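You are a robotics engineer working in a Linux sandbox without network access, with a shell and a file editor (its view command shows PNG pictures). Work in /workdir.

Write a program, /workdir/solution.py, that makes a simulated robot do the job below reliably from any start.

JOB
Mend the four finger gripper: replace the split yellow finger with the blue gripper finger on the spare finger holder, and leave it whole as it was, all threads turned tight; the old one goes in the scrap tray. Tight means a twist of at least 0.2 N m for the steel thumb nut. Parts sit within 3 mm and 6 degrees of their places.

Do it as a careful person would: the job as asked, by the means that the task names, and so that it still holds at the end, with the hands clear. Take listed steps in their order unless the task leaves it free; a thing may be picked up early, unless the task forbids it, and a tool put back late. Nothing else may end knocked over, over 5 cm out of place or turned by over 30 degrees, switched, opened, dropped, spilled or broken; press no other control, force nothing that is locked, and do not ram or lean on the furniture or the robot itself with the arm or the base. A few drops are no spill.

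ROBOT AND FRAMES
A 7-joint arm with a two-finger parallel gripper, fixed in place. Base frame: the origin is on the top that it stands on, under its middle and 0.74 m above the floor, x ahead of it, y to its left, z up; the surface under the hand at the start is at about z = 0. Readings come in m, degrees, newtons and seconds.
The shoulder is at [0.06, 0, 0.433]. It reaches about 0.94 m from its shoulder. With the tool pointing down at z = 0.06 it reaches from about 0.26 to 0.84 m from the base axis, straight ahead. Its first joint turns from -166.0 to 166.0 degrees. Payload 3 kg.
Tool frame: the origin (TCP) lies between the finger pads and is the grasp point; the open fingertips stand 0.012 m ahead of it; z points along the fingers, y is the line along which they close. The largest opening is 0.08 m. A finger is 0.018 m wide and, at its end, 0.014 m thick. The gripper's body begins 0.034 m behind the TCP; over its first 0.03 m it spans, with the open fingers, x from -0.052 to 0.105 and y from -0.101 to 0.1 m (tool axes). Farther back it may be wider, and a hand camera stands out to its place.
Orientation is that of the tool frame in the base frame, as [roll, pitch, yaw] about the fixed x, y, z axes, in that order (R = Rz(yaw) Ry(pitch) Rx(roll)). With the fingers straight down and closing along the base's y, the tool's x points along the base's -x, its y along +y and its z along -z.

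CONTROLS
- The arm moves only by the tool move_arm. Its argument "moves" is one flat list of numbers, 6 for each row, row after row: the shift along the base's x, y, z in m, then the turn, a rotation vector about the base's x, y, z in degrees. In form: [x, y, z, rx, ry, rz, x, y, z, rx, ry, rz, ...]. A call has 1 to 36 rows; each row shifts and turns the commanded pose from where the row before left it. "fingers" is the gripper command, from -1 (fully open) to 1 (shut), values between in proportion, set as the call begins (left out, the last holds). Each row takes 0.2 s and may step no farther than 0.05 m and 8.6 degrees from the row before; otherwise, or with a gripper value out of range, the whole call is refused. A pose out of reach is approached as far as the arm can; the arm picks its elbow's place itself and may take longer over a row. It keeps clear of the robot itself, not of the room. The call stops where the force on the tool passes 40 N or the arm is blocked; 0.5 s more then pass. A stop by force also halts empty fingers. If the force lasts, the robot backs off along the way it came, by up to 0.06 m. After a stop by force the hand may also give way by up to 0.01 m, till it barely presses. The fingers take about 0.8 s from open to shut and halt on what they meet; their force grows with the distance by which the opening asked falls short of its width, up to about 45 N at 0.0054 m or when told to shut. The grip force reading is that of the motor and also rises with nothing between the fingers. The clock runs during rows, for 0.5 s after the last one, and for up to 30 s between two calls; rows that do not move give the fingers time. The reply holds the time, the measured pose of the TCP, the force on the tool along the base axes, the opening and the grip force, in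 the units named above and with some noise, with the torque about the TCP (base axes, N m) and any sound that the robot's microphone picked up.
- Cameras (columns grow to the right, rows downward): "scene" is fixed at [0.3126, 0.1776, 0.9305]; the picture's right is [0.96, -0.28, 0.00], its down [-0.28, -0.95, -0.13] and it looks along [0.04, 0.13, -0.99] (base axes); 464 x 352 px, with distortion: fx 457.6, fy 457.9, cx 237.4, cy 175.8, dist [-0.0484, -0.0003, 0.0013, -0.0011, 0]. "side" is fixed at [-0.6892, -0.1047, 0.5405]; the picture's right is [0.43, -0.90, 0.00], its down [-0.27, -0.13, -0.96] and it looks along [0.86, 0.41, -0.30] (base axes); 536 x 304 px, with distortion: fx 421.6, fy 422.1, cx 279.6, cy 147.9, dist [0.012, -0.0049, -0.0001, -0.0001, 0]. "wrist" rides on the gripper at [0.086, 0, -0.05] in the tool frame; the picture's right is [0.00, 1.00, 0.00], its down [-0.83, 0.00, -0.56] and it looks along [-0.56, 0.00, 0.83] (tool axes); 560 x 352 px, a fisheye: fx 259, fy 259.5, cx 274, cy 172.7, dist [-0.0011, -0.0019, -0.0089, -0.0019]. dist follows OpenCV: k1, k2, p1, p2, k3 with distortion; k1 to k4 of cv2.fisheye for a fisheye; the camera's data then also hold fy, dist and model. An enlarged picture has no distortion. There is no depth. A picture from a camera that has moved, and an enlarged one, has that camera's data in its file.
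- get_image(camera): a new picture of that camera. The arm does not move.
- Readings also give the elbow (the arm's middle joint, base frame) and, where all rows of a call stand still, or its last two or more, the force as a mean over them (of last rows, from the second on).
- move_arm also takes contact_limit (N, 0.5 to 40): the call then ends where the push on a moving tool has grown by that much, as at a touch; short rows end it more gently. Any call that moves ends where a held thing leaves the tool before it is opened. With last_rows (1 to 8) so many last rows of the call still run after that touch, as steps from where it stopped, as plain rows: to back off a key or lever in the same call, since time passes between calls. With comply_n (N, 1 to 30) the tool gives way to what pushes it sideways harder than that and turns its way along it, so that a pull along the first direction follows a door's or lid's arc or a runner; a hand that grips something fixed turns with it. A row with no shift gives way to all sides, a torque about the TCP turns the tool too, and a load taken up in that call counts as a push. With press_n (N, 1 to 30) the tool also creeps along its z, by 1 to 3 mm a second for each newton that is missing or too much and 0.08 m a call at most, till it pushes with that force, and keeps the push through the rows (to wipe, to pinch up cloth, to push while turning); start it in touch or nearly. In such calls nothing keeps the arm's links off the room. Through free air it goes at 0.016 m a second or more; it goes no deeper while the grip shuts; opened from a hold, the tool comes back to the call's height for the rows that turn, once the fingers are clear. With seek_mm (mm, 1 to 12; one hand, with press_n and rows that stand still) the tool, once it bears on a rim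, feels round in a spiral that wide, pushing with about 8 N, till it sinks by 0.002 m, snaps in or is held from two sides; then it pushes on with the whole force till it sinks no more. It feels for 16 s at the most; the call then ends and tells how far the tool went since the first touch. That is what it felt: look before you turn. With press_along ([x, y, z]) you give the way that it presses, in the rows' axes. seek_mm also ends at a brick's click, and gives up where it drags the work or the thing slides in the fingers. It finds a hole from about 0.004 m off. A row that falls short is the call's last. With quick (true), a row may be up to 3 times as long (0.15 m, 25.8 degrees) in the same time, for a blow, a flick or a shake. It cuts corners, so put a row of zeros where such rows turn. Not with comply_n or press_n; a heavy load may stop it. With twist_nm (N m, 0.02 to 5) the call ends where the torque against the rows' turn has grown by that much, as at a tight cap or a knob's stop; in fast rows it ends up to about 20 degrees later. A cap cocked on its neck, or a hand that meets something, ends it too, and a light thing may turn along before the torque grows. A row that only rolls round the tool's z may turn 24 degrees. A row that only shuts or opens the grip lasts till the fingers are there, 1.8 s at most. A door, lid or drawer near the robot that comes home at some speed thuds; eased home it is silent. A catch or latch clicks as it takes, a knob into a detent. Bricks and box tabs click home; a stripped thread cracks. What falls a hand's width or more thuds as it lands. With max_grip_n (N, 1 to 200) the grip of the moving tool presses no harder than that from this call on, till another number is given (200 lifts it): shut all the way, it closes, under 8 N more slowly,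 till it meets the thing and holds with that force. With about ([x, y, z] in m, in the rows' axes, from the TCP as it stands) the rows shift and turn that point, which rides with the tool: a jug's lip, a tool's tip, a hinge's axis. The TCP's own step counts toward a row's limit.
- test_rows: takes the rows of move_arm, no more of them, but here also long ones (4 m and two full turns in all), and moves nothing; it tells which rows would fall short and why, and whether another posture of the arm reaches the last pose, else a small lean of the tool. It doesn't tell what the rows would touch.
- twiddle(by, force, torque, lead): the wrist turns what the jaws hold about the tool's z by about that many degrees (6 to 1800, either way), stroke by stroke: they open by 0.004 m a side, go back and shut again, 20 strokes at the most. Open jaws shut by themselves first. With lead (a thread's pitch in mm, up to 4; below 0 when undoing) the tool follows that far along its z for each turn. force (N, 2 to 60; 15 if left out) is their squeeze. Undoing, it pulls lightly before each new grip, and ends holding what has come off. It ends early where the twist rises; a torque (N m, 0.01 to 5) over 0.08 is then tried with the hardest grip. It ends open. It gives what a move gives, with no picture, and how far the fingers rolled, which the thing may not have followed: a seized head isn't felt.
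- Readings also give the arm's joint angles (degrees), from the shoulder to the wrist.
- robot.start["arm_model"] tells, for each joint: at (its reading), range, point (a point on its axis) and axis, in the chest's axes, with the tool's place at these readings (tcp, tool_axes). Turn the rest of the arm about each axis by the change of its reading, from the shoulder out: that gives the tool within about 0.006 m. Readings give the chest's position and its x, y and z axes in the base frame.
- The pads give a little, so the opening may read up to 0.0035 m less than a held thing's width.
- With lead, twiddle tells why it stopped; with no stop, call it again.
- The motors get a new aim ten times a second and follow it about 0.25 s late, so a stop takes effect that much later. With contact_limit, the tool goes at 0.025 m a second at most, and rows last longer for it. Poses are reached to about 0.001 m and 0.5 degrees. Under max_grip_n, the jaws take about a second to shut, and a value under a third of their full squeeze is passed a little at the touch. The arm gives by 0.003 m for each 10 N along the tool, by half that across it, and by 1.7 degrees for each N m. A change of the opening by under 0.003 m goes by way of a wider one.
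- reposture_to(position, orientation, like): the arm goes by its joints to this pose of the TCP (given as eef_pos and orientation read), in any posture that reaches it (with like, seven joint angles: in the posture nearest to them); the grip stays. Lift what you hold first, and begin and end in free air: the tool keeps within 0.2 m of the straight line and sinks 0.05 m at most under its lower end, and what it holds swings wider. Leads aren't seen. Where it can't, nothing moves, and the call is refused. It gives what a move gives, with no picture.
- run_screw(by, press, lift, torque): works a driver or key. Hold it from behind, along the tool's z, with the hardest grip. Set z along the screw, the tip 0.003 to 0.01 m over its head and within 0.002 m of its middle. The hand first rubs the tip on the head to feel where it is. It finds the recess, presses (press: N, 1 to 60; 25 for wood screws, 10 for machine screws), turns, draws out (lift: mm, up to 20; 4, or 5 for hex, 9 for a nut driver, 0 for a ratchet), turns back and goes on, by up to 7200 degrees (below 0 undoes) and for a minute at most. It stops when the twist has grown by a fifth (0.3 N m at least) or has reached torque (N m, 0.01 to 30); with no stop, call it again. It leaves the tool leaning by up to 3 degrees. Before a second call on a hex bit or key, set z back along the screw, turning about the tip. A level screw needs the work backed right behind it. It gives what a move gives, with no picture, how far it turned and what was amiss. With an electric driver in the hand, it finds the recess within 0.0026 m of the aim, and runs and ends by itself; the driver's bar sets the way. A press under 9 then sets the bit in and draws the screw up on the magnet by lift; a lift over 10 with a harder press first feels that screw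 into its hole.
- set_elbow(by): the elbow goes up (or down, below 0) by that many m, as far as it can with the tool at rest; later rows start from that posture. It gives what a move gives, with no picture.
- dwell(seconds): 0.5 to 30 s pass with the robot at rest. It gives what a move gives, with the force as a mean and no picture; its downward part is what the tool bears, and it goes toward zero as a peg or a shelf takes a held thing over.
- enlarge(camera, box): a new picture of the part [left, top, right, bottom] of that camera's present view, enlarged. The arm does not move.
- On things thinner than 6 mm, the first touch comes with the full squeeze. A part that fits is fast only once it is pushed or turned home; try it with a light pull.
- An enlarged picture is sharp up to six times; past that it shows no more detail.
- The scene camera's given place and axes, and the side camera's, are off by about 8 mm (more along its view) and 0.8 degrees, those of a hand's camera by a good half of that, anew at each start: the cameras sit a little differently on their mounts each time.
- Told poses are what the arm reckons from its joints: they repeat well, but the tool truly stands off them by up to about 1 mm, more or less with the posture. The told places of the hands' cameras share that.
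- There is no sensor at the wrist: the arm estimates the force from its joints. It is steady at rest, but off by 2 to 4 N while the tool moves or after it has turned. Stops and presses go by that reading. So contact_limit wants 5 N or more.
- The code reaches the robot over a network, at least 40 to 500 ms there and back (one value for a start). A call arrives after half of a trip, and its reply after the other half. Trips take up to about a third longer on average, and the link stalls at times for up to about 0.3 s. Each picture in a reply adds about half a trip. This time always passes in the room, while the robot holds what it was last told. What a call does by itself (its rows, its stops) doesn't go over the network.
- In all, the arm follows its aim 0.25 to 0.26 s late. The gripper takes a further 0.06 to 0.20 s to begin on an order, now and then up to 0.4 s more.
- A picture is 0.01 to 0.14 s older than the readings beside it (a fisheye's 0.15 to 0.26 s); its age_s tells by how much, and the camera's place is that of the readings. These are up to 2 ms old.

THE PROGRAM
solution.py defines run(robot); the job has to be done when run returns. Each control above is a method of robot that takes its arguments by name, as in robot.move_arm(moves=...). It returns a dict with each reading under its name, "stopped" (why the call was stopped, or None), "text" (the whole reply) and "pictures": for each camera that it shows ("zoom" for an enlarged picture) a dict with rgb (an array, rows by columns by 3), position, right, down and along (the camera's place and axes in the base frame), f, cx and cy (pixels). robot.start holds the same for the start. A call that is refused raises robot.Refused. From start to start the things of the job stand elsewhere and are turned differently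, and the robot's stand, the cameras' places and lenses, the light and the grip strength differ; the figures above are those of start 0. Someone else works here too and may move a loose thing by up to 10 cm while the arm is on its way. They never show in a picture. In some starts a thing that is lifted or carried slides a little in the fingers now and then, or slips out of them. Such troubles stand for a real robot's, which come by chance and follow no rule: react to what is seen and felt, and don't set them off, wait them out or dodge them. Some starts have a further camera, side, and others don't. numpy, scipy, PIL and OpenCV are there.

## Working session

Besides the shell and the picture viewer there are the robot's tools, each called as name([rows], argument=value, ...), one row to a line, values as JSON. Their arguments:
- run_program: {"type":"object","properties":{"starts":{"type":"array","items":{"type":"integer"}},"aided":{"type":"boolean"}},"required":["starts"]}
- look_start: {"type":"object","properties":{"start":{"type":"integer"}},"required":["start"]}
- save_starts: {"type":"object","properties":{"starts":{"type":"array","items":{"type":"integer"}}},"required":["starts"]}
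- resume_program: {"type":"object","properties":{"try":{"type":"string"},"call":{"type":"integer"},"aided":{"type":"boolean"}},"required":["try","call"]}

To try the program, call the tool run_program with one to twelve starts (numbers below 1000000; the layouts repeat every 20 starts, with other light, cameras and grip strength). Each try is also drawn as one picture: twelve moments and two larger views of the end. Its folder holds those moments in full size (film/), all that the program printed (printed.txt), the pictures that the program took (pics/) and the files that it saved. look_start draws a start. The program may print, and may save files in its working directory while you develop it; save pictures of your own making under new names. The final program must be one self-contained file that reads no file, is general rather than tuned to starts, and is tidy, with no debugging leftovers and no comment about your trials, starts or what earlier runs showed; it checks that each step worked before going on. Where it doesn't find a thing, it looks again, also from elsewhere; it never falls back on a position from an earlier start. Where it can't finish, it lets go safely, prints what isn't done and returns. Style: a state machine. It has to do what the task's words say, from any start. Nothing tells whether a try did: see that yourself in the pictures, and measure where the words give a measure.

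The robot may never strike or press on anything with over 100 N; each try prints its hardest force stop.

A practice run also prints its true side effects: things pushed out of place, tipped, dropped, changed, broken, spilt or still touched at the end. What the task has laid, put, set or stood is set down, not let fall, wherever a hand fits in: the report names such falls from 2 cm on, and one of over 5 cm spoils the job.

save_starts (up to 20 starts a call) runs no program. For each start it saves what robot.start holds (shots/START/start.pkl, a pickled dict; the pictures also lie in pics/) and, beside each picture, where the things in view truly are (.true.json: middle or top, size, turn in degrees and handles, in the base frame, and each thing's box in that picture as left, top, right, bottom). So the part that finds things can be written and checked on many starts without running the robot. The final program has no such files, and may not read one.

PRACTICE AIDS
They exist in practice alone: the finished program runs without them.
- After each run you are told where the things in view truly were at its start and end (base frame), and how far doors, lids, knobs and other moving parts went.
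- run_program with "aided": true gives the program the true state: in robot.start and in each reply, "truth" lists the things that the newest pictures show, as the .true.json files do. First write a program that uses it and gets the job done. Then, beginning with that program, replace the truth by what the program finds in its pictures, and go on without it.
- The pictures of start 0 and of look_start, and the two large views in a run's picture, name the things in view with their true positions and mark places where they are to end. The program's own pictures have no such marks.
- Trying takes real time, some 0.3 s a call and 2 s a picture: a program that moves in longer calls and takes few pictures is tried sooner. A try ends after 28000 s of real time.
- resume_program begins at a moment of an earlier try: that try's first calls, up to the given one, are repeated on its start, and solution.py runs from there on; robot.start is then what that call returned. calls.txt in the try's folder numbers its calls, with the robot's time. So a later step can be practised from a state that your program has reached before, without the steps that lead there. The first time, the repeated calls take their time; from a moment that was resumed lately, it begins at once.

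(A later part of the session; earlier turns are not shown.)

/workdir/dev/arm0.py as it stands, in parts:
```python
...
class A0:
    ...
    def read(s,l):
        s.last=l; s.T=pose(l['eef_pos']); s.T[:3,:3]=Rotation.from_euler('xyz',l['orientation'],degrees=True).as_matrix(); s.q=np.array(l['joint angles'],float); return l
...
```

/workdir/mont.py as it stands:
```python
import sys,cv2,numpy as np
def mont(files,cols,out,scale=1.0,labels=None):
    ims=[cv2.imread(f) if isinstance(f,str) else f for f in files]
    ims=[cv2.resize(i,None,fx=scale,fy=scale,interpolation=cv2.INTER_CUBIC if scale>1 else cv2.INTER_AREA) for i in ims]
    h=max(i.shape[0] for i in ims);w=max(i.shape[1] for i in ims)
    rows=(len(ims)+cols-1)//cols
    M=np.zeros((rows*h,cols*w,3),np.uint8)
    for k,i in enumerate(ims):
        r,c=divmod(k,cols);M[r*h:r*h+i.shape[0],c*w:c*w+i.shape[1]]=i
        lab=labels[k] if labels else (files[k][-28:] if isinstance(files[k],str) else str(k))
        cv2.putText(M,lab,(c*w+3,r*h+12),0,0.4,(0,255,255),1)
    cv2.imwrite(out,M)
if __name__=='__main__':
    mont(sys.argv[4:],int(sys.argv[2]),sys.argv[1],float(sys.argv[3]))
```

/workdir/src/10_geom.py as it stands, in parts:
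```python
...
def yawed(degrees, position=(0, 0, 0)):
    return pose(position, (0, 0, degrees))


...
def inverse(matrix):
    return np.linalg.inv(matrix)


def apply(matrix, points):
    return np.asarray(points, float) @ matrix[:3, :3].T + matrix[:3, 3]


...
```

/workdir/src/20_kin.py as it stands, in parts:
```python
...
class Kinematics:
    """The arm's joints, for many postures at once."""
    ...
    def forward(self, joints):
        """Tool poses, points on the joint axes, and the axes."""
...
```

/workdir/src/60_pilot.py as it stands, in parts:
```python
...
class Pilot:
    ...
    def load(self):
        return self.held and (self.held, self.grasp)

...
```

View /workdir/runs/026_start2/film.png

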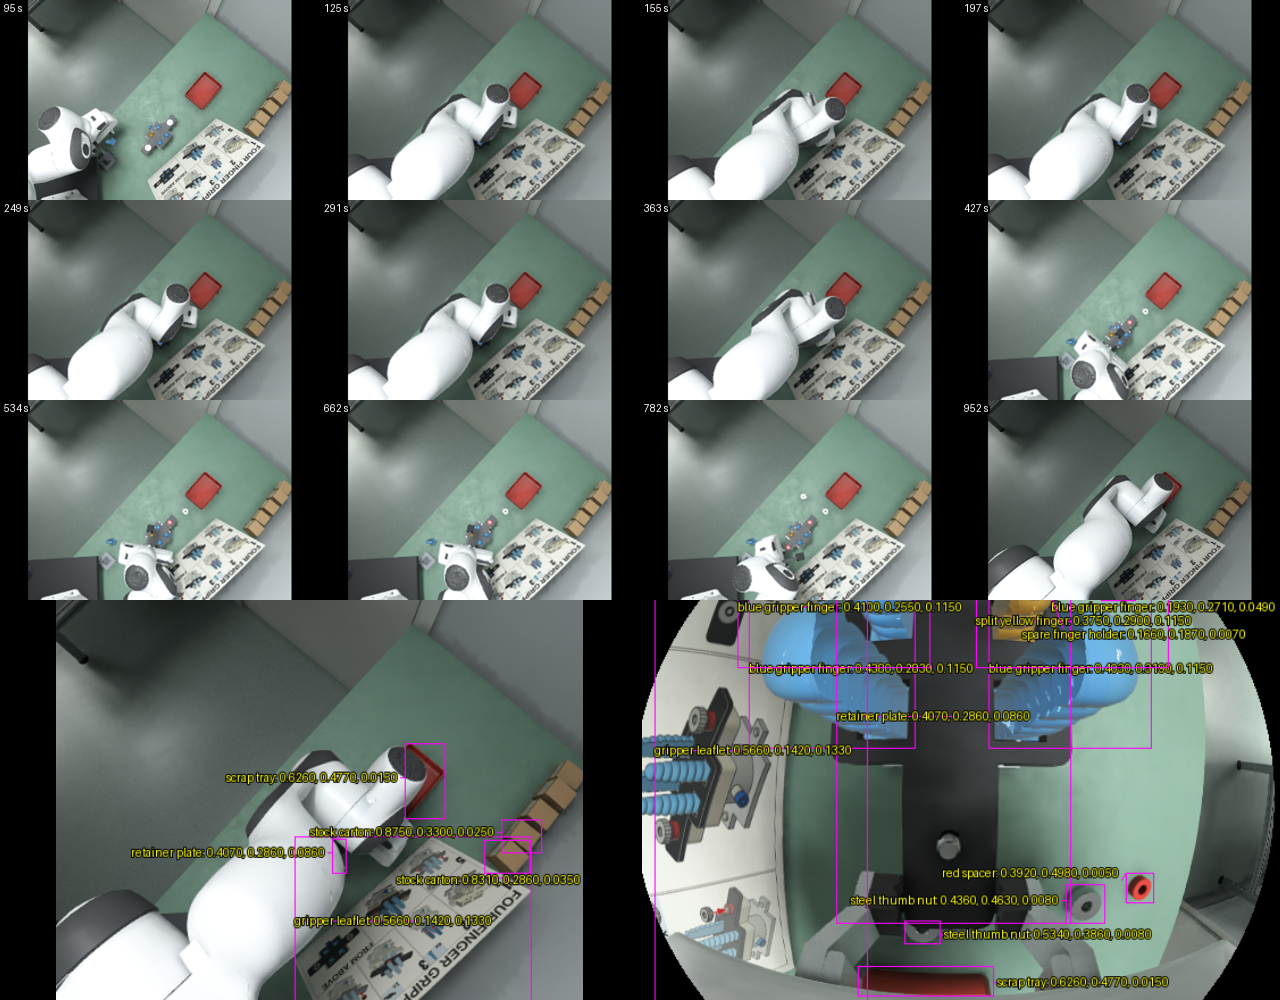

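```bash
cd /workdir && ls runs dev && for d in runs/0*; do if grep -qi plate $d/printed.txt 2>/dev/null; then echo == $d; grep -i plate $d/printed.txt | head -8 | cut -c1-220; fi; done
```

```text
dev:
arm0.py
e1.py
e10.py
e11.py
e12.py
e13.py
e14.py
e2.py
e3.py
e4.py
e5.py
e6.py
e7.py
e8.py
e9.py
kin.py
lib.py
m18.npy
ov.py
shim.py
x1.py

runs:
002_start8
003_start8
004_start18
005_start18
006_start18
007_start18
008_start0
009_start0
010_start18
011_start18
012_start18
013_start18
014_start18
015_start18
016_start18
017_start18
018_start1
019_start1
019_start3
020_start1
021_start1
022_start0
023_start2
024_start2
025_start2
026_start2
== runs/012_start18
at plate t 609.5 p [0.3988, 0.3485, 0.0866] o [179.7, -19.8, -134.9] F [-1.4, -0.1, -0.8] T [0.13, -0.18, -0.03] op 0.048 g 0.1 j [93.7, 52.3, -46.1, 118.3, 48.4, 55.7, -30.8]  []
plate down t 632.1 p [0.4729, 0.5426, 0.0146] o [179.7, -19.7, -135.0] F [-2.1, 0.2, 3.4] T [0.21, -0.21, 0.05] op 0.0 g 31.0 j [71.9, 82.5, -37.0, 54.2, 43.4, 75.1, -8.1] stopped in row 1: the force on the tool changed 
== runs/013_start18
at plate t 666.8 p [0.3983, 0.3491, 0.0868] o [179.7, -20.0, -134.8] F [0.7, 1.3, 0.0] T [-0.09, 0.04, -0.12] op 0.0484 g 0.1 j [44.8, 36.7, 0.9, 121.5, -0.1, 41.9, 0.6]  []
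plate down t 691.5 p [0.4725, 0.5429, 0.0149] o [179.7, -20.0, -135.1] F [-1.3, -1.2, -0.7] T [0.22, -0.27, 0.07] op 0.0335 g 41.9 j [50.3, 75.7, 3.0, 55.8, -0.4, 68.4, 6.9] stopped in row 1: the force on the tool change
== runs/015_start18
plate grip t 675.5 p [0.3992, 0.3493, 0.0863] o [-180.0, -19.9, -135.0] F [1.4, 1.4, -0.4] T [-0.29, 0.16, 0.08] op 0.0337 g 42.1 j [45.2, 36.8, 0.6, 121.3, -0.1, 41.8, 0.8]  []
plate down t 686.0 p [0.4734, 0.5436, 0.0147] o [-179.9, -19.9, -135.1] F [0.3, 0.3, 2.2] T [-0.05, 0.06, 0.0] op 0.0 g 28.9 j [50.1, 76.1, 3.6, 55.1, -1.4, 68.7, 7.4] stopped in row 11: the force on the tool changed by 
plate t 751.8 p [0.4732, 0.5447, 0.0146] o [-179.9, -20.0, -135.1] F [-1.1, 0.4, -0.3] T [-0.04, -0.08, 0.05] op 0.0 g 26.8 j [48.1, 76.6, 7.2, 54.4, -5.3, 69.2, 8.9]  []
plate in t 773.5 p [0.3991, 0.3492, 0.0986] o [-179.9, -20.0, -135.1] F [-0.3, -0.3, 0.7] T [0.14, -0.06, 0.06] op 0.0 g 27.5 j [39.4, 35.2, 6.0, 121.9, -5.1, 43.2, 4.4] stopped in row 26: the force on the tool changed b
== runs/026_start2
[356 t926 cpu17] reach retainer plate 
[363 t941 cpu18] lift retainer plate 
lift: the retainer plate does not come free
[368 t952 cpu18] recover retainer plate 
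```

```bash
cd /workdir && cat t25.py && python3 t25.py runs/026_start2 281 284 304 307 && cat src/45_finding.py
```

```text
exec(open('dev/ov.py').read())
d=sys.argv[1]; ims=[cv2.resize(LV(f'{d}/v{int(n):04d}.pkl').rgb[...,::-1].copy(),None,fx=1,fy=1) for n in sys.argv[2:]]
H=max(i.shape[0] for i in ims); ims=[cv2.copyMakeBorder(i,0,H-i.shape[0],0,560-i.shape[1],0) for i in ims]
while len(ims)%3: ims.append(ims[0]*0)
cv2.imwrite('v/a.png',np.vstack([np.hstack(ims[i:i+3]) for i in range(0,len(ims),3)]))


# ---------------------------------------------------------------- finding things by colour

def greenish_shade(view):
    """A first guess at the table's shade in this view."""
    shades = view.shades.reshape(-1, 2)
    return np.median(shades[np.argsort(shades[:, 0] + 0.3 * shades[:, 1])[:len(shades) // 4]], 0)


def colours(view, table):
    """Masks of the colours in the view, told by how they differ from the table's shade."""
    red, blue = np.moveaxis(view.shades - table, -1, 0)
    masks = {"table": np.hypot(red, blue) < 0.08, "blue": (blue - red > 0.2) & (blue > 0.12),
             "red": (red > 0.6) & (red + 2 * blue > 0), "yellow": (red > 0.25) & (red - blue > 0.62) & (red + 2 * blue <= 0)}
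    return {**masks, "plain": ~np.any(list(masks.values()), 0)}


def highlights(view, width):
    """Mask of the patches, narrower than `width` pixels, that are lighter than what is around them."""
    grey = cv2.GaussianBlur(view.rgb.mean(2).astype(np.float32), (0, 0), 0.8)
    return grey > 1.3 * cv2.morphologyEx(grey, cv2.MORPH_OPEN, np.ones((int(width) | 1,) * 2, np.uint8)) + 8


def blobs(mask, least):
    """Middles and areas of the mask's patches, the largest first."""
    _, _, stats, middles = cv2.connectedComponentsWithStats(mask.astype(np.uint8))
    areas = stats[1:, cv2.CC_STAT_AREA]
    return [(middles[1 + i], areas[i]) for i in np.argsort(-areas) if areas[i] >= least]


def slot_pose(slot):
    return yawed(90 * np.sign(slot[1]), (*slot, POCKET_Z))


def find_gripper(view):
    """Score (up to 1), rough pose and split finger's slot for the best match of the whole gripper in the view."""
    masks = {name: cv2.GaussianBlur(mask.astype(np.float32), (0, 0), 1.0) for name, mask in colours(view, greenish_shade(view)).items()}
    stem = np.array([(x, y, z) for x, y in circle(0.005, count=3) for z in np.linspace(0.025, 0.09, 5)])
    tabs = level(np.array(list(product((-0.095, -0.085, -0.05, 0.05, 0.085, 0.095), (-0.011, 0.011)))), 0.08)
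    around = level(np.array([*product((-0.095, 0.095), (-0.045, 0.045)), (-0.125, 0), (0.125, 0)]), 0.08)
    random, best = np.random.default_rng(0), (0.0, None, None)
    for (pixel, _), split in product(blobs(masks["yellow"] > 0.5, 8)[:12], [slot for slot in SLOTS if slot[1] > 0]):
        samples = [(apply(slot_pose(slot), stem), "yellow" if slot == split else "blue") for slot in SLOTS]
        samples += [(tabs, "plain"), (around, "table")]
        tries = np.c_[random.normal(view.spot(pixel, 0.125)[:2], 0.012, (1500, 2)), random.uniform(-np.pi, np.pi, 1500)]
        for spread in (0.004, 0.002, 0.001, 0):
            cos, sin, shares = np.cos(tries[:, 2:]), np.sin(tries[:, 2:]), []
            for points, colour in samples:
                x, y, z = (points - (*split, 0)).T
                placed = np.stack([tries[:, :1] + cos * x - sin * y, tries[:, 1:2] + sin * x + cos * y, z + 0 * cos], -1)
                pixels = view.project(placed)
                shares.append((sample(masks[colour], pixels) * view.shows(pixels)).mean(1))
            score = np.mean(np.sqrt(shares), 0) ** 2
            x, y, yaw = tries[np.argmax(score)]
            tries = np.repeat(tries[np.argsort(-score)[:20]], 25, 0) + random.normal(size=(500, 3)) * spread * (1, 1, 25)
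        if score.max() > best[0]:
            best = (score.max(), yawed(np.degrees(yaw), (x, y, 0)) @ pose((-split[0], -split[1], 0)), split)
    return best


class Match:
    """Tells how well a shape's outline fits the patch of its colour in a view; `skip` masks what can't be judged."""

    def __init__(self, view, shape, colour, skip):
        self.view, self.shape, self.colour, self.judged = view, shape, colour, ~skip

    def __call__(self, place):
        inside = self.view.paint([(self.shape, place)])
        rim = grown(inside, max(2, 0.004 * self.view.scale(place[:3, 3]))) & ~inside & self.judged
        seen = inside & self.judged
        if seen.sum() < max(6, 0.15 * inside.sum()):
            return 0.24
        return self.colour[seen].mean() - self.colour[rim].sum() / (rim.sum() + 1)


def climb(score, place, stride, swing):
    """Shifts and spins the place for as long as its score grows."""
    best = score(place)
    for size in (1.0, 1.0, 0.5, 0.5, 0.25):
        for step in [*np.eye(3), *-np.eye(3)] if swing else [*np.eye(3)[:2], *-np.eye(3)[:2]]:
            trial = pose((*(size * stride * step[:2]), 0)) @ spun(place, size * swing * step[2])
            if (value := score(trial)) > best:
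                best, place = value, trial
    return best, place


class TableMap:
    """Where bare table has been seen around the gripper, in the gripper's frame."""

    CELL, HALF = 0.005, 120

    def __init__(self, base):
        self.base = base
        steps = np.arange(-self.HALF, self.HALF + 1) * self.CELL
        self.points = apply(base, np.dstack([*np.meshgrid(steps, steps), np.zeros((len(steps),) * 2)]))
        self.votes = np.zeros(self.points.shape[:2])

    def add(self, view, table):
        pixels = view.project(self.points)
        self.votes += sample(table.astype(np.float32), pixels) * view.shows(pixels)

    def bare(self):
        bare = ndimage.binary_opening(ndimage.binary_closing(self.votes > 0.8), iterations=2)
        patches = ndimage.label(bare)[0]
        near = patches[self.HALF - 30:self.HALF + 30, self.HALF - 30:self.HALF + 30]
        return patches == np.bincount(near[near > 0], minlength=2).argmax()

    def room(self, points):
        """Distance from each point to the nearest place not known as bare table."""
        distance = ndimage.distance_transform_edt(np.pad(self.bare()[1:-1, 1:-1], 1)) * self.CELL
        cells = np.clip(np.rint(apply(inverse(self.base), points)[..., :2] / self.CELL).astype(int) + self.HALF, 0, 2 * self.HALF)
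        return distance[cells[..., 1], cells[..., 0]]

    def leaflet(self):
        """Pose of the leaflet's foot: the straight border of the table on that long side of the gripper where it is nearer."""
        bare, columns, borders = self.bare(), np.arange(self.HALF - 36, self.HALF + 37), []
        for side in (-1, 1):
            strip = bare[self.HALF::side, columns]
            depth = (len(strip) - np.argmax(strip[::-1], 0)) * self.CELL * strip.any(0)
            x = (columns - self.HALF) * self.CELL
            lines = np.array(list(product(np.arange(-0.3, 0.3, 0.01), np.arange(0.07, 0.6, 0.003))))
            slope, middle = lines[np.argmax(np.exp(-((lines[:, :1] * x + lines[:, 1:] - depth) / 0.006) ** 2).sum(1))]
            borders.append((middle, yawed(np.degrees(np.arctan(side * slope)) + 90 * (side + 1), (0, side * middle, 0))))
        return self.base @ min(borders, key=HEAD)[1]
```

View /workdir/v/a.png

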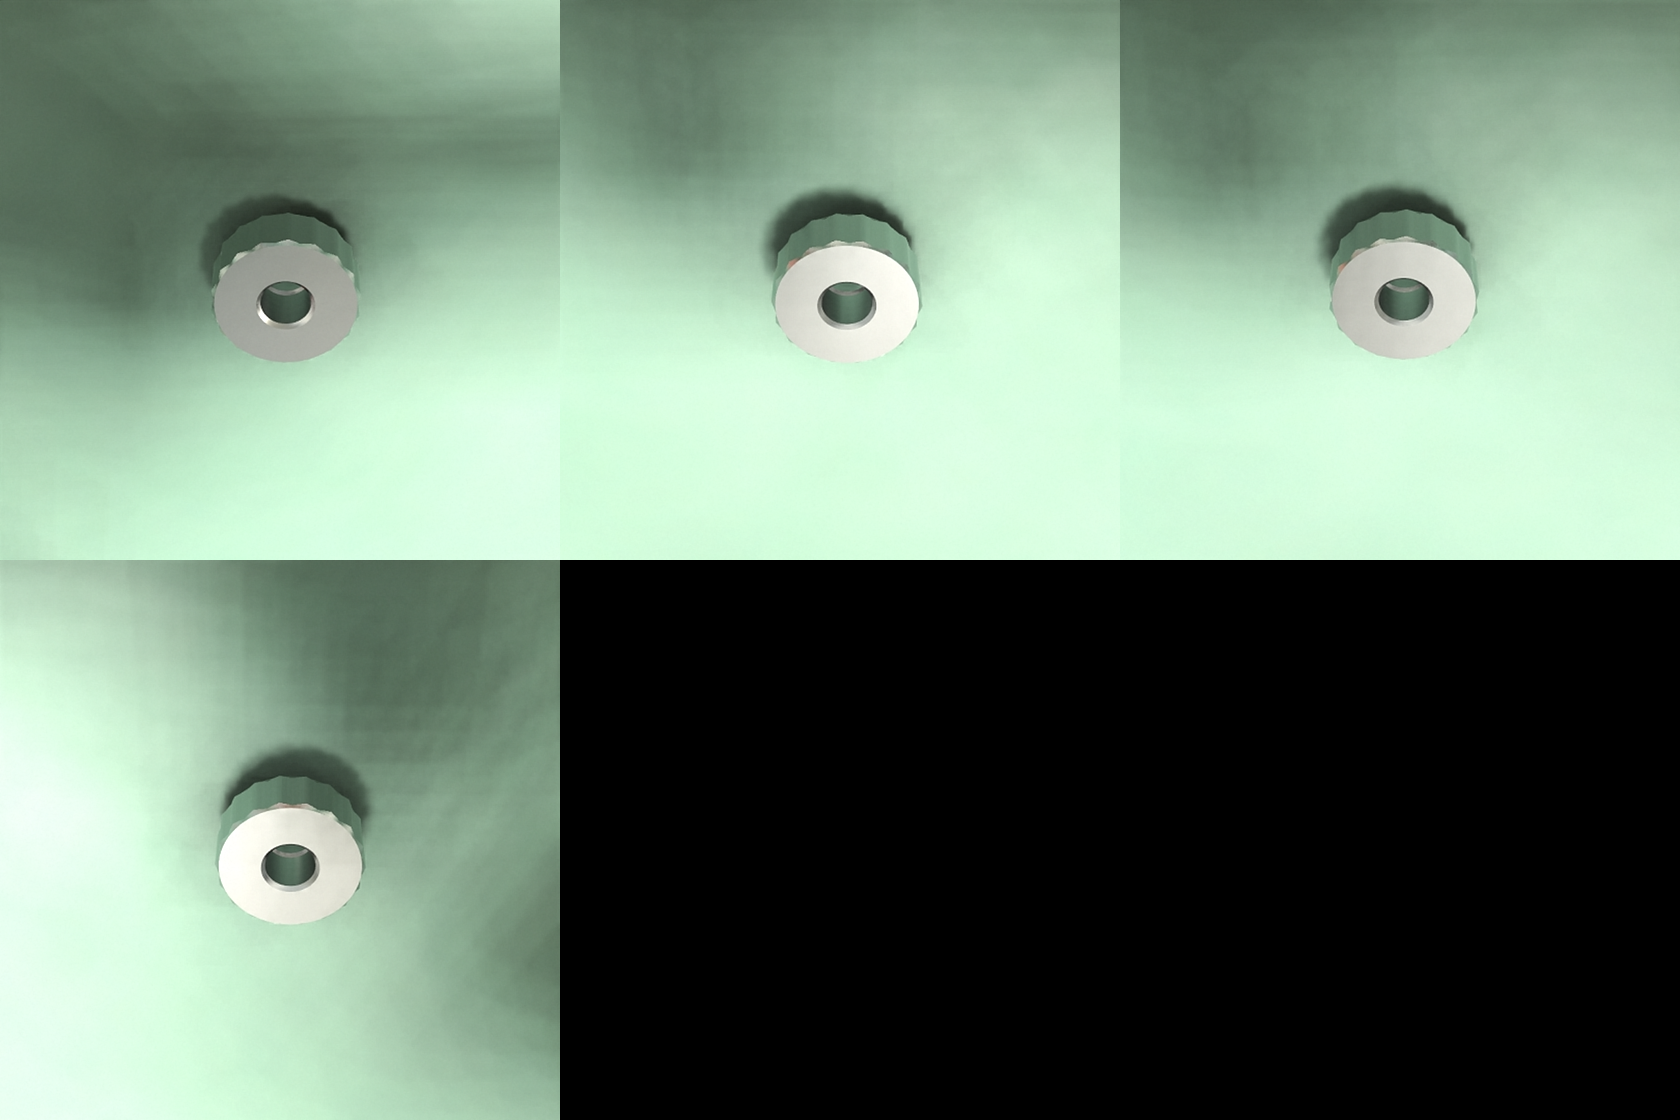

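```bash
cd /workdir && for n in 012 013 015 016 017; do echo == $n; cut -c1-230 runs/${n}_start18/printed.txt | head -24; done; cat dev/e9.py | head -60
```

```text
== 012
at plate t 609.5 p [0.3988, 0.3485, 0.0866] o [179.7, -19.8, -134.9] F [-1.4, -0.1, -0.8] T [0.13, -0.18, -0.03] op 0.048 g 0.1 j [93.7, 52.3, -46.1, 118.3, 48.4, 55.7, -30.8]  []
grip t 613.0 p [0.3988, 0.3485, 0.0866] o [179.8, -19.8, -135.0] F [-1.4, 0.4, 0.8] T [0.1, -0.26, -0.01] op 0.0335 g 41.9 j [93.8, 52.3, -46.1, 118.3, 48.4, 55.6, -30.8]  []
lift 0.005 t 614.9 p [0.3987, 0.3486, 0.0911] o [179.7, -19.7, -135.0] F [1.6, -0.9, -1.9] T [0.22, 0.08, -0.08] op 0.0335 g 42.2 j [94.0, 51.6, -46.5, 118.7, 48.0, 55.8, -30.6]  []
([0.336, 0.287, 0.08], -135.0, 0)
lift 0.015 t 617.3 p [0.3986, 0.3491, 0.1017] o [179.7, -20.1, -135.0] F [0.2, -0.1, -3.5] T [0.14, -0.04, -0.18] op 0.0335 g 42.1 j [94.5, 50.4, -47.4, 119.0, 46.7, 56.8, -30.0]  []
([0.336, 0.287, 0.086], -135.0, 3)
lift 0.03 t 619.9 p [0.3979, 0.3476, 0.1139] o [179.7, -20.4, -135.0] F [-3.6, -1.8, -8.9] T [0.09, -0.22, 0.02] op 0.0337 g 42.6 j [96.1, 49.5, -49.4, 119.7, 46.3, 58.2, -29.9]  []
([0.336, 0.286, 0.091], -135.0, 7)
lift 0.06 t 622.3 p [0.3956, 0.3454, 0.1281] o [-179.8, -20.9, -135.1] F [1.3, -0.1, -4.3] T [-0.09, 0.04, 0.14] op 0.0337 g 42.2 j [97.3, 47.6, -50.7, 120.7, 44.1, 59.2, -28.7] stopped in row 2: the force on the tool changed by a
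([0.335, 0.285, 0.097], -135.0, 13)
lift 0.1 t 624.4 p [0.3953, 0.3448, 0.1315] o [-179.9, -20.9, -135.2] F [0.5, 0.7, -9.6] T [-0.11, 0.31, 0.02] op 0.0337 g 42.3 j [97.3, 46.8, -50.8, 121.1, 43.4, 59.1, -28.4] stopped in row 1: the force on the tool changed by as 
([0.335, 0.285, 0.098], -135.0, 14)
plate down t 632.1 p [0.4729, 0.5426, 0.0146] o [179.7, -19.7, -135.0] F [-2.1, 0.2, 3.4] T [0.21, -0.21, 0.05] op 0.0 g 31.0 j [71.9, 82.5, -37.0, 54.2, 43.4, 75.1, -8.1] stopped in row 1: the force on the tool changed by as much
([0.334, 0.287, 0.094], -133.0, 11)
([0.334, 0.287, 0.094], -133.0, 11)
at yellow t 646.0 p [0.302, 0.2926, 0.1448] o [-180.0, -10.1, -134.8] F [0.7, -2.4, 0.7] T [0.23, 0.14, 0.06] op 0.0356 g 0.0 j [111.2, 26.9, -52.0, 148.8, 46.4, 33.4, -28.1]  []
grip t 650.7 p [0.3019, 0.2923, 0.1447] o [180.0, -9.9, -135.0] F [0.0, -1.2, -0.2] T [0.09, 0.08, 0.05] op 0.0137 g 20.7 j [111.1, 26.8, -51.9, 148.9, 46.6, 33.2, -28.1]  []
([0.301, 0.291, 0.116], 136.0, 4)
lift t 652.8 p [0.3013, 0.2922, 0.1548] o [180.0, -10.1, -134.9] F [-1.4, -2.0, -0.5] T [0.18, 0.01, -0.06] op 0.0137 g 19.9 j [113.2, 24.9, -54.7, 149.6, 43.6, 33.8, -26.0] stopped in row 1: the force on the tool changed by as mu
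([0.3, 0.291, 0.126], 136.0, 4)
yellow down t 659.1 p [0.3275, 0.3038, 0.1712] o [179.5, -13.7, -135.5] F [-2.3, -3.4, 1.0] T [0.12, 0.01, 0.04] op 0.0 g 32.3 j [110.0, 26.3, -56.5, 143.4, 37.6, 42.5, -23.3] stopped in row 1: the force on the tool changed by as 
([0.3, 0.294, 0.117], 132.0, 14)
end t 664.6 p [0.325, 0.3117, 0.1899] o [-179.8, -24.9, -135.0] F [-1.6, 0.1, 0.3] T [-0.01, -0.1, -0.03] op 0.0499 g 0.0 j [108.5, 29.7, -57.5, 135.0, 30.7, 59.5, -19.2]  []
== 013
at near t 617.9 p [0.2878, 0.2372, 0.1126] o [179.7, -17.0, 44.9] F [0.5, 0.8, 0.7] T [-0.01, -0.02, 0.13] op 0.0361 g 0.1 j [-2.1, 25.8, 32.8, 151.8, -140.5, 13.6, -58.7]  []
0 0.001799999999999996
off t 623.9 p [0.2876, 0.2384, 0.1143] o [-180.0, -17.1, 77.0] F [2.1, -0.8, 0.5] T [0.02, 0.05, 0.16] op 0.0248 g 24.8 j [-6.4, 30.4, 32.9, 147.1, -148.5, 3.7, -87.3]  []
nut down t 633.0 p [0.2442, 0.4344, 0.0143] o [179.9, -17.1, 45.0] F [0.6, -2.1, 1.3] T [0.13, -0.03, 0.06] op 0.0 g 11.1 j [38.2, 49.2, 19.7, 123.7, -118.2, 18.3, -58.9] stopped in row 1: the force on the tool changed by as much 
grip t 644.5 p [0.2881, 0.2382, 0.0942] o [-180.0, -17.0, 44.8] F [0.6, 3.2, -0.1] T [-0.1, 0.05, 0.08] op 0.0199 g 2.1 j [-10.8, 33.1, 38.3, 151.6, -138.8, 19.5, -66.2]  []
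spacer down t 653.6 p [0.2009, 0.3917, 0.0144] o [179.9, -16.7, 45.0] F [-1.5, 1.5, 1.6] T [-0.26, -0.04, -0.06] op 0.0185 g 19.4 j [44.0, 45.4, 17.0, 131.0, -128.3, 19.0, -43.0] stopped in row 1: the force on the tool passed its 
natural t 661.7 p [0.3988, 0.3492, 0.2698] o [179.8, -19.9, -134.9] F [-0.3, -0.1, 0.0] T [-0.35, 0.03, -0.24] op 0.0404 g 0.0 j [46.0, 13.4, -0.2, 124.0, 0.5, 62.5, 0.4]  []
at plate t 666.8 p [0.3983, 0.3491, 0.0868] o [179.7, -20.0, -134.8] F [0.7, 1.3, 0.0] T [-0.09, 0.04, -0.12] op 0.0484 g 0.1 j [44.8, 36.7, 0.9, 121.5, -0.1, 41.9, 0.6]  []
grip t 670.1 p [0.3984, 0.3491, 0.0869] o [179.7, -20.0, -135.3] F [3.8, 0.1, 2.1] T [0.05, 0.28, -0.22] op 0.0335 g 41.7 j [44.8, 36.7, 0.9, 121.5, 0.1, 41.9, 0.9]  []
lift 0.005 t 672.0 p [0.398, 0.3491, 0.0915] o [179.7, -19.7, -135.3] F [-2.1, -0.4, -3.4] T [0.13, -0.32, 0.04] op 0.0335 g 42.0 j [44.7, 35.9, 1.0, 122.0, 0.1, 41.9, 0.9]  []
([0.336, 0.286, 0.08], -135.0, 0)
lift 0.015 t 674.4 p [0.3985, 0.3493, 0.1025] o [179.7, -19.9, -135.3] F [-0.6, 0.3, -1.6] T [0.03, -0.16, 0.03] op 0.0335 g 42.7 j [44.6, 34.4, 1.0, 122.3, 0.1, 43.2, 0.9]  []
([0.336, 0.287, 0.091], -135.0, 0)
lift 0.03 t 676.9 p [0.3984, 0.3491, 0.1167] o [179.7, -20.1, -135.3] F [0.1, -2.2, -3.3] T [0.33, -0.05, -0.01] op 0.0335 g 42.0 j [44.6, 32.4, 1.1, 122.8, 0.1, 44.9, 1.0]  []
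([0.336, 0.286, 0.106], -135.0, 0)
lift 0.06 t 680.2 p [0.398, 0.3493, 0.1467] o [179.7, -20.1, -135.3] F [0.0, 0.7, 0.9] T [0.15, -0.22, -0.03] op 0.0335 g 42.1 j [44.4, 28.3, 1.3, 123.9, 0.0, 48.0, 1.0]  []
([0.336, 0.287, 0.136], -135.0, 0)
lift 0.1 t 683.8 p [0.3985, 0.3492, 0.1872] o [179.7, -20.1, -135.3] F [-1.3, 2.0, -4.0] T [-0.03, -0.22, 0.05] op 0.0335 g 42.2 j [44.1, 23.0, 1.6, 124.6, 0.0, 52.6, 1.0]  []
([0.336, 0.286, 0.176], -135.0, 0)
plate down t 691.5 p [0.4725, 0.5429, 0.0149] o [179.7, -20.0, -135.1] F [-1.3, -1.2, -0.7] T [0.22, -0.27, 0.07] op 0.0335 g 41.9 j [50.3, 75.7, 3.0, 55.8, -0.4, 68.4, 6.9] stopped in row 1: the force on the tool changed by as mu
([0.41, 0.48, 0.004], -135.0, 0)
([0.41, 0.48, 0.004], -135.0, 0)
at yellow t 705.4 p [0.3017, 0.2916, 0.1447] o [-179.8, -10.1, -135.4] F [1.5, -0.1, -1.4] T [0.05, 0.14, 0.06] op 0.0356 g 0.0 j [44.6, 14.6, 5.0, 152.1, -1.6, 23.5, 6.4]  []
grip t 709.9 p [0.3017, 0.2916, 0.1447] o [-179.8, -10.1, -135.4] F [0.3, 1.0, -1.6] T [-0.03, 0.08, 0.11] op 0.0138 g 16.8 j [44.6, 14.6, 5.0, 152.1, -1.5, 23.4, 6.4]  []
== 015
nut down t 635.0 p [0.2441, 0.4344, 0.0153] o [179.7, -17.0, 44.9] F [1.0, 0.0, -0.3] T [-0.08, 0.11, 0.07] op 0.0248 g 24.8 j [41.8, 48.3, 16.5, 123.4, -117.9, 16.3, -57.1] stopped in row 12: the force on the tool changed by as m
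t: 635.0
eef_pos: [0.2441, 0.4344, 0.0153]
orientation: [179.7, -17.0, 44.9]
wrist_force: [1.0, 0.0, -0.3]
ft_torque: [-0.08, 0.11, 0.07]
opening: 0.0248
grasp_force: 24.8
joint angles: [41.8, 48.3, 16.5, 123.4, -117.9, 16.3, -57.1]
elbow: [0.2591, 0.2102, 0.5839]
joints allow a turn about the tool's z of: [210.0, -220.0]
chest position: [-0.0, 0.0, 0.433]
chest axes: [[1.0, 0.0, 0.0], [0.0, 1.0, 0.0], [0.0, 0.0, 1.0]]
stops so far: 1, the hardest at 40 N
stopped in row 12: the force on the tool changed by as much as was asked; the commanded pose now lies on the row's line, as far along as the tool got
grip t 647.5 p [0.2873, 0.2386, 0.0957] o [-179.8, -16.9, 44.7] F [0.1, -1.5, 0.4] T [0.12, 0.0, -0.02] op 0.0192 g 20.2 j [-11.9, 33.3, 39.2, 152.0, -138.1, 19.7, -67.2]  []
spacer down t 657.1 p [0.202, 0.3923, 0.0158] o [179.7, -17.0, 45.2] F [-1.2, 1.0, -0.5] T [-0.1, -0.14, 0.01] op 0.0192 g 19.6 j [31.8, 48.3, 26.9, 132.9, -126.3, 26.0, -51.8] stopped in row 9: the force on the tool changed by as
plate grip t 675.5 p [0.3992, 0.3493, 0.0863] o [-180.0, -19.9, -135.0] F [1.4, 1.4, -0.4] T [-0.29, 0.16, 0.08] op 0.0337 g 42.1 j [45.2, 36.8, 0.6, 121.3, -0.1, 41.8, 0.8]  []
plate down t 686.0 p [0.4734, 0.5436, 0.0147] o [-179.9, -19.9, -135.1] F [0.3, 0.3, 2.2] T [-0.05, 0.06, 0.0] op 0.0 g 28.9 j [50.1, 76.1, 3.6, 55.1, -1.4, 68.7, 7.4] stopped in row 11: the force on the tool changed by as much as
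grip t 702.1 p [0.3043, 0.2902, 0.1451] o [-179.9, -10.3, -134.7] F [-0.1, -0.9, -0.5] T [0.12, -0.02, -0.02] op 0.0138 g 24.5 j [43.5, 14.6, 5.5, 151.9, -1.9, 23.9, 5.6]  []
([0.304, 0.291, 0.115], 135.0, 1)
([0.303, 0.291, 0.13], 135.0, 1)
yellow down t 708.9 p [0.3086, 0.2931, 0.1653] o [179.3, -10.8, -134.6] F [-1.9, -2.1, -0.3] T [0.08, -0.03, -0.01] op 0.0135 g 23.7 j [42.4, 11.3, 6.6, 151.3, 0.2, 28.2, 3.5] stopped in row 12: the force on the tool changed by as
grip spare t 724.5 p [0.2954, 0.4149, 0.0784] o [179.8, -10.2, 164.1] F [-0.7, -0.4, 0.1] T [0.01, -0.13, -0.18] op 0.0138 g 25.0 j [48.5, 34.3, 10.4, 134.7, 16.0, 14.8, 57.7]  []
== 016
0 grip (array([-3.3,  0.7,  6.5]), (-159.0, 0), 0.0252, 26.8)
    653.2 (array([-3.6, -0.1,  6.1]), (-159.0, 0), 0.0252, 26.5)
    656.0 (array([-3.3,  0.1,  7.3]), (-159.0, 0), 0.0252, 26.5)
    658.9 (array([-3. , -0.3,  6.6]), (-160.0, 0), 0.0252, 27.1)
    661.7 (array([-3.6, -0.1,  6.8]), (-159.0, 0), 0.0252, 26.1)
1 grip (array([-1.1,  0.4,  7.2]), (-159.0, 0), 0.025, 41.8)
    678.6 (array([-2.2,  0.1,  7.4]), (-159.0, 0), 0.025, 42.2)
    681.5 (array([-1.6, -0.1,  7.5]), (-159.0, 0), 0.025, 41.8)
    684.3 (array([-1.2,  0.1,  7.2]), (-159.0, 0), 0.025, 42.0)
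    687.1 (array([-1.9,  0.6,  7.4]), (-159.0, 0), 0.025, 41.8)
2 grip (array([-2.9,  0.8,  6.1]), (-159.0, 0), 0.0252, 25.3)
    705.0 (array([-2.7, -0.2,  6.7]), (-159.0, 0), 0.0252, 24.9)
    707.9 (array([-3.3,  0.6,  6.1]), (-159.0, 0), 0.0252, 25.3)
    710.7 (array([-3. , -0.5,  6.7]), (-159.0, 0), 0.0252, 25.4)
    713.4 (array([-3. ,  0.3,  6.3]), (-159.0, 0), 0.0252, 25.1)
3 grip (array([-3.3,  0.4,  6.8]), (-159.0, 0), 0.025, 42.7)
    729.6 (array([-2.8,  0.7,  6.9]), (-159.0, 0), 0.025, 41.5)
    732.5 (array([-2.9,  0.1,  7.4]), (-159.0, 0), 0.025, 41.7)
    735.4 (array([-2.9,  0.5,  7.5]), (-159.0, 0), 0.025, 42.5)
    738.0 (array([-3. ,  0. ,  7.2]), (-159.0, 0), 0.025, 41.9)
4 grip (array([-2.9,  0.7,  6.7]), (-159.0, 0), 0.0252, 25.3)
  STOP 755.2 [0.4093, 0.5716, 0.1953] 0.0 stopped in row 8: the held thing left the tool; the commanded pose is now the measured one []
    755.2 (array([-39.7,  72.7, 183.8]), (-109.0, 180), 0.0, 32.1)
lost ([0.348, 0.614, 0.008], -109.0, 180)
== 017
  STOP 633.8 [0.2696, 0.2929, 0.1258] 0.0248 stopped in row 11: the force on the tool passed its limit at 45 N (the readings are from after the stop); the commanded pose is now the measured one []
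  STOP 634.9 [0.2701, 0.2786, 0.1271] 0.0248 stopped in row 2: the force on the tool passed its limit at 88 N (the readings are from after the stop); the commanded pose is now the measured one []
  STOP 636.2 [0.2749, 0.2642, 0.1258] 0.0248 stopped in row 3: the force on the tool passed its limit at 44 N (the readings are from after the stop); the commanded pose is now the measured one []
  STOP 637.3 [0.2748, 0.2592, 0.1252] 0.0248 stopped in row 2: the force on the tool passed its limit at 44 N (the readings are from after the stop); the commanded pose is now the measured one []
above 637.3 p [0.2748, 0.2592, 0.1252] yaw 84.9 F [-2.4, 3.2, 2.5] T [-0.14, -0.41, 0.19] op 0.0248 24.5 stopped in row 2: the force on the tool passed its limit at  []
touch 639.7 p [0.2749, 0.2592, 0.1249] yaw 85.1 F [0.4, 2.7, 0.9] T [-0.17, -0.07, 0.23] op 0.0248 24.5 stopped in row 5: the force on the tool changed by as much a []
([0.275, 0.259, 0.117], -81.0, 3)
0 643.3 p [0.2762, 0.2595, 0.1227] yaw 19.6 F [-0.4, 2.0, 1.0] T [-0.26, -0.06, 0.02] op 0.0248 25.0  []
1 650.3 p [0.2878, 0.2375, 0.1176] yaw 12.9 F [0.3, 2.1, 1.5] T [-0.23, 0.1, 0.09] op 0.0 12.4  []
([0.251, 0.281, 0.008], -124.0, 180)
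  STOP 657.9 [0.2874, 0.2377, 0.1164] 0.0 stopped in row 8: the force on the tool passed its limit at 40 N (the readings are from after the stop); the commanded pose is now the measured one []
2 657.9 p [0.2874, 0.2377, 0.1164] yaw 28.8 F [1.4, 1.8, 2.4] T [-0.18, 0.18, 0.08] op 0.0 0.0 stopped in row 8: the force on the tool passed its limit at  []
  STOP 664.9 [0.2878, 0.2379, 0.1171] 0.0 stopped in row 8: the force on the tool passed its limit at 40 N (the readings are from after the stop); the commanded pose is now the measured one []
3 664.9 p [0.2878, 0.2379, 0.1171] yaw 23.7 F [-2.2, 1.7, 1.4] T [-0.09, -0.17, 0.07] op 0.0 0.2 stopped in row 8: the force on the tool passed its limit at  []
([0.251, 0.281, 0.008], -124.0, 180)
  STOP 671.9 [0.2887, 0.238, 0.117] 0.0 stopped in row 7: the force on the tool passed its limit at 40 N (the readings are from after the stop); the commanded pose is now the measured one []
4 671.9 p [0.2887, 0.238, 0.117] yaw 36.4 F [-3.3, -0.4, -2.3] T [-0.04, -0.37, 0.02] op 0.0 0.0 stopped in row 7: the force on the tool passed its limit at  []
5 678.8 p [0.288, 0.2387, 0.1169] yaw 13.2 F [-0.7, -0.9, 0.7] T [0.18, -0.02, 0.06] op 0.0 31.6  []
6 685.9 p [0.2872, 0.2381, 0.1167] yaw 12.6 F [-0.2, 0.6, 1.3] T [-0.11, 0.02, 0.02] op 0.0 8.0  []
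  STOP 693.1 [0.288, 0.2375, 0.1167] 0.0 stopped in row 7: the force on the tool passed its limit at 40 N (the readings are from after the stop); the commanded pose is now the measured one []
7 693.1 p [0.288, 0.2375, 0.1167] yaw 36.5 F [-2.2, -1.7, 1.8] T [0.04, -0.21, 0.15] op 0.0 0.2 stopped in row 7: the force on the tool passed its limit at  []
  STOP 697.6 [0.2878, 0.2378, 0.1168] 0.0 stopped in row 1: the force on the tool passed its limit at 40 N (the readings are from after the stop); the commanded pose is now the measured one []
  STOP 699.1 [0.2867, 0.2379, 0.1171] 0.0 stopped in row 4: the force on the tool passed its limit at 40 N (the readings are from after the stop); the commanded pose is now the measured one []
8 699.1 p [0.2867, 0.2379, 0.1171] yaw 57.7 F [0.9, 1.6, -0.5] T [-0.2, 0.08, -0.13] op 0.0 8.4 stopped in row 4: the force on the tool passed its limit at  []
def run(robot):
    C=np.array([0.3359,0.2864,0]); a=A0(robot,C) if 'eef_pos' in robot.start else None
    a.side=a.look('side','side')
    N=C-0.068*U; y=45; H=lambda p,z,yy=y: hand_pose(p+z*Z,yy,17); P=C+0.04*U+0.17*V
    a.go(at_height(a.T,0.27)); o=Rotation.from_matrix(H(P,0.25)[:3,:3]).as_euler('xyz',degrees=True)
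    a.read(robot.reposture_to(position=(P+0.25*Z).tolist(),orientation=o.tolist(),like=[-21,39,83,145,-81,42,-100]))
    a.go(H(N,0.22),H(N,0.13),fingers=0.1); a.go(H(N,0.1125),contact_limit=8); a.show('at near')
    for i in range(20):
        a.go(H(N,0.1125,y-32),fingers=0.15,pre=1); a.rows([[0]*6]+[[0,0,0,0,0,8]]*8,fingers=1,max_grip_n=30)
        z0=a.T[2,3]; a.rows([[0,0,0.002,0,0,0],[0]*6]); print(i,a.T[2,3]-z0)
        if a.T[2,3]-z0>0.0012: break
        a.rows([[0,0,-0.002,0,0,0]])
    a.show('off'); a.go(raised(a.T,0.02),contact_limit=8); a.go(H(N,0.22),H(P,0.22),H(P,0.03)); a.go(H(P,0.005),contact_limit=6); a.show('nut down'); a.grip(0.04); a.go(H(P,0.22))
    a.go(H(N,0.22),H(N,0.125)); a.go(H(N,0.0955),contact_limit=8); a.grip(0,max_grip_n=20); a.show('grip'); a.go(H(N,0.125),contact_limit=8,hold=2)
    P=C-0.02*U+0.17*V
    a.go(H(N,0.22),H(P,0.22),H(P,0.03)); a.go(H(P,0.005),contact_limit=6); a.show('spacer down'); a.grip(0.04); a.go(H(P,0.27))
    T=hand_pose(C+0.089*U+0.27*Z,225,20); o=Rotation.from_matrix(T[:3,:3]).as_euler('xyz',degrees=True)
    a.read(robot.reposture_to(position=T[:3,3].tolist(),orientation=o.tolist(),like=[45,10,0,140,0,65,0])); a.show('natural')
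    H=lambda p,z,y=225,l=20: hand_pose(p+z*Z,y,l)
    G=C+0.089*U
    a.prepare([H(G,0.25),H(G,0.085),H(G,0.25)])
    a.go(H(G,0.22),H(G,0.11),fingers=-0.2); a.go(H(G,0.0865),contact_limit=8,hold=2); a.show('at plate'); a.look('p0'); a.at('p0s',C+0.06*U+0.09*Z,0.07,'side')
    a.grip(0,max_grip_n=200); a.rows([[0]*6]*3); a.show('grip'); TG=a.T.copy(); a.look('p1')
    for z in (0.005,0.015,0.03,0.06,0.1):
        a.go(raised(TG,z),contact_limit=10,hold=3); a.show('lift %g'%z); a.look('p_l%d'%(z*1000)); print(a.tru('plate',C)); a.at('p_s%d'%(z*1000),C+(0.08+z)*Z,0.11,'side')
    a.go(raised(TG,0.13),hold=2); a.look('p2'); a.at('p2z',C+0.2*Z+0.04*U,0.06)
    D=0.19*U+0.085*V
    a.go(pose(D)@raised(TG,0.13),pose(D)@raised(TG,-0.06)); a.go(pose(D)@raised(TG,-0.08),contact_limit=6,hold=2); a.show('plate down'); a.look('p3'); print(a.tru('plate',C))
    a.grip(0.05); a.go(raised(a.T,0.06),hold=2); a.look('p4'); print(a.tru('plate',C)); a.go(at_height(a.T,0.22))
    Y=C-0.02*U+0.025*V
    a.go(H(Y+0.02*U,0.20,225,20),hold=2); a.look('y0'); a.at('y0z',C+0.072*Z,0.08); a.at('y0s',C+0.11*Z,0.08,'side')
    Yg=C-0.02*U+0.028*V
    a.go(H(Yg,0.19,225,10),fingers=0.1); a.go(H(Yg,0.145,225,10),contact_limit=8,hold=2); a.show('at yellow'); a.look('y1'); a.at('y1s',Y+0.12*Z,0.06,'side')
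    a.grip(0,max_grip_n=20); a.rows([[0]*6]*3); a.show('grip'); TG=a.T.copy(); a.look('y2'); a.at('y2s',Y+0.12*Z,0.06,'side'); print(a.tru('yellow',C))
    a.go(raised(TG,0.02),contact_limit=10,hold=2); a.show('lift'); a.look('y3'); a.at('y3z',Y+0.12*Z,0.05); a.at('y3s',Y+0.12*Z,0.06,'side'); print(a.tru('yellow',C))
    a.go(raised(TG,0.12),hold=2); a.at('y4z',Y+0.07*Z,0.05); a.at('y4s',Y+0.07*Z,0.04,'side'); a.at('y4h',Y+0.23*Z,0.06); a.at('y4hs',Y+0.23*Z,0.06,'side')
    D=np.array([0.555,0.477,0])-Y
    a.go(pose(D)@raised(TG,0.12),pose(D)@raised(TG,-0.05)); a.go(pose(D)@raised(TG,-0.07),contact_limit=6,hold=2); a.show('yellow down'); a.grip(0.05); a.go(raised(a.T,0.04),hold=2); a.look('y5'); print(a.tru('yellow',C))
    a.go(at_height(a.T,0.22),H(Y+0.03*U,0.19,225,25),hold=2); a.at('pocket',Y+0.072*Z,0.03); a.at('pocket2',C+0.072*Z,0.08); a.show('end')
```

```bash
cd /workdir && cat dev/ov.py && cat > t28.py <<'E'
exec(open('dev/ov.py').read())
import pickle
st=pickle.load(open('shots/2/start.pkl','rb')); K=Kinematics(st)
np.set_printoptions(precision=3,suppress=True,linewidth=200)
print(st['arm_model'])
base=yawed(45,(0.407,0.286,0))
for j in ([14.5, 57.1, 28.4, 110.3, -70.4, 14.2, -157.8],[13.9, 56.5, 28.6, 111.5, -70.0, 14.5, -158.1],[-16.8, 33.3, 33.7, 146.0, -105.9, 5.6, -138.0],[-11.9, 33.3, 39.2, 152.0, -138.1, 19.7, -67.2]):
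    T,P,A=K.forward(np.array([j])); print(j); print(apply(inverse(base),P[0])[3:]); print((A[0]@base[:3,:3])[3:]); print(apply(inverse(base),T[0][:3,3]))
E
python3 t28.py
```

```text
import pickle,glob,sys,time,json
from mont import mont
for f in sorted(glob.glob('src/*.py')): exec(open(f).read())
np.set_printoptions(precision=4,suppress=True,linewidth=200)
L=lambda f:pickle.load(open(f,'rb'))
def truth(s):
    th={}
    for f in sorted(glob.glob(f'shots/{s%20}/pics/*.true.json')):
        for t in json.load(open(f))['things']:
            th[(t['name'],tuple(t.get('centre',t.get('top'))))]=t
    return th
def true_base(s): return yawed(45,[np.array(k[1]) for k in truth(s) if k[0]=='retainer plate'][0]*[1,1,0])
def draw(v,things,screens=(),k=2,wire=(),crop=None):
    im=cv2.resize(np.ascontiguousarray(v.rgb[...,::-1]),None,fx=k,fy=k,interpolation=cv2.INTER_CUBIC)
    if things:
        P,T=visible_edges(v,things,screens)
        for p in v.project(P): cv2.circle(im,tuple(int(x) for x in np.round(((p+0.5)*k-0.5)*8)),8,(255,0,255),-1,cv2.LINE_AA,3)
    for sh,pl in wire:
        for c in sh.corners:
            h=cv2.convexHull(np.round((v.project(apply(pl,c))+0.5)*k).astype(np.int32)); cv2.polylines(im,[h],True,(0,255,255),1,cv2.LINE_AA)
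    if crop:
        c=((v.project(P).min(0)+v.project(P).max(0))/2*k).astype(int); x,y=np.clip(c-crop//2,0,np.maximum(np.array(im.shape[1::-1])-crop,0)); im=im[y:y+crop,x:x+crop]
    return im
def classes(m):
    im=np.zeros(m['table'].shape+(3,),np.uint8)
    for n,c in dict(table=(60,140,60),blue=(255,100,0),red=(0,0,255),yellow=(0,220,255),plain=(140,140,140)).items(): im[m[n]]=c
    return im
def LV(f):
    v=object.__new__(View); v.__dict__.update(L(f)); v.screens=jaws(v.tool,v.opening); return v
def SN(path):
    src=open('dev/shim.py').read(); g=globals(); g['PX']=None
    exec(src[src.index('def restore'):src.index('class Halt')],g)
    return restore(open(sorted(glob.glob(path+'*.snap'))[-1],'rb').read())
{'at': [64.79, -1.62, 1.16, 144.71, 0.05, 36.9, 65.92], 'range': [[-164.0, 164.0], [-99.0, 99.0], [-164.0, 164.0], [6.0, 174.0], [-164.0, 164.0], [-33.0, 179.0], [-209.0, 119.0]], 'point': [[0.06, 0.0, 0.0], [0.06, 0.0, 0.0], [0.0562, -0.0081, 0.3159], [0.0898, 0.0672, 0.3182], [0.2108, 0.338, 0.0608], [0.2108, 0.338, 0.0608], [0.2467, 0.4183, -0.0462]], 'axis': [[0.0, 0.0, 1.0], [-0.9048, 0.4259, 0.0], [-0.0121, -0.0257, 0.9996], [-0.9132, 0.4074, -0.0006], [0.2451, 0.5483, -0.7996], [-0.913, 0.4081, -0.0001], [0.0001, 0.0001, -1.0]], 'slides': [False, False, False, False, False, False, False], 'tcp': [0.2467, 0.4184, -0.1462], 'tool_axes': [[-1.0, 0.0001, -0.0001], [0.0001, 1.0, 0.0001], [0.0001, 0.0001, -1.0]]}
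[14.5, 57.1, 28.4, 110.3, -70.4, 14.2, -157.8]
[[-0.165 -0.078  0.544]
 [ 0.049  0.011  0.226]
 [ 0.049  0.011  0.226]
 [ 0.124  0.092  0.143]]
[[ 0.224  0.889  0.399]
 [ 0.362  0.305 -0.881]
 [-0.778  0.62  -0.105]
 [ 0.224  0.118 -0.967]]
[0.147 0.104 0.046]
[13.9, 56.5, 28.6, 111.5, -70.0, 14.5, -158.1]
[[-0.167 -0.08   0.547]
 [ 0.044  0.009  0.228]
 [ 0.044  0.009  0.228]
 [ 0.119  0.09   0.144]]
[[ 0.227  0.888  0.399]
 [ 0.354  0.306 -0.883]
 [-0.775  0.625 -0.094]
 [ 0.212  0.117 -0.97 ]]
[0.14  0.101 0.047]
[-16.8, 33.3, 33.7, 146.0, -105.9, 5.6, -138.0]
[[-0.298 -0.139  0.659]
 [-0.137 -0.106  0.303]
 [-0.137 -0.106  0.303]
 [-0.089 -0.012  0.214]]
[[ 0.514  0.802  0.305]
 [ 0.242  0.205 -0.948]
 [-0.932  0.32  -0.169]
 [ 0.215  0.114 -0.97 ]]
[-0.067 -0.     0.117]
[-11.9, 33.3, 39.2, 152.0, -138.1, 19.7, -67.2]
[[-0.28  -0.119  0.662]
 [-0.146 -0.031  0.303]
 [-0.146 -0.031  0.303]
 [-0.148  0.051  0.191]]
[[ 0.361  0.866  0.347]
 [ 0.15   0.313 -0.938]
 [-0.883 -0.384 -0.27 ]
 [ 0.291  0.002 -0.957]]
[-0.118  0.051  0.096]
```

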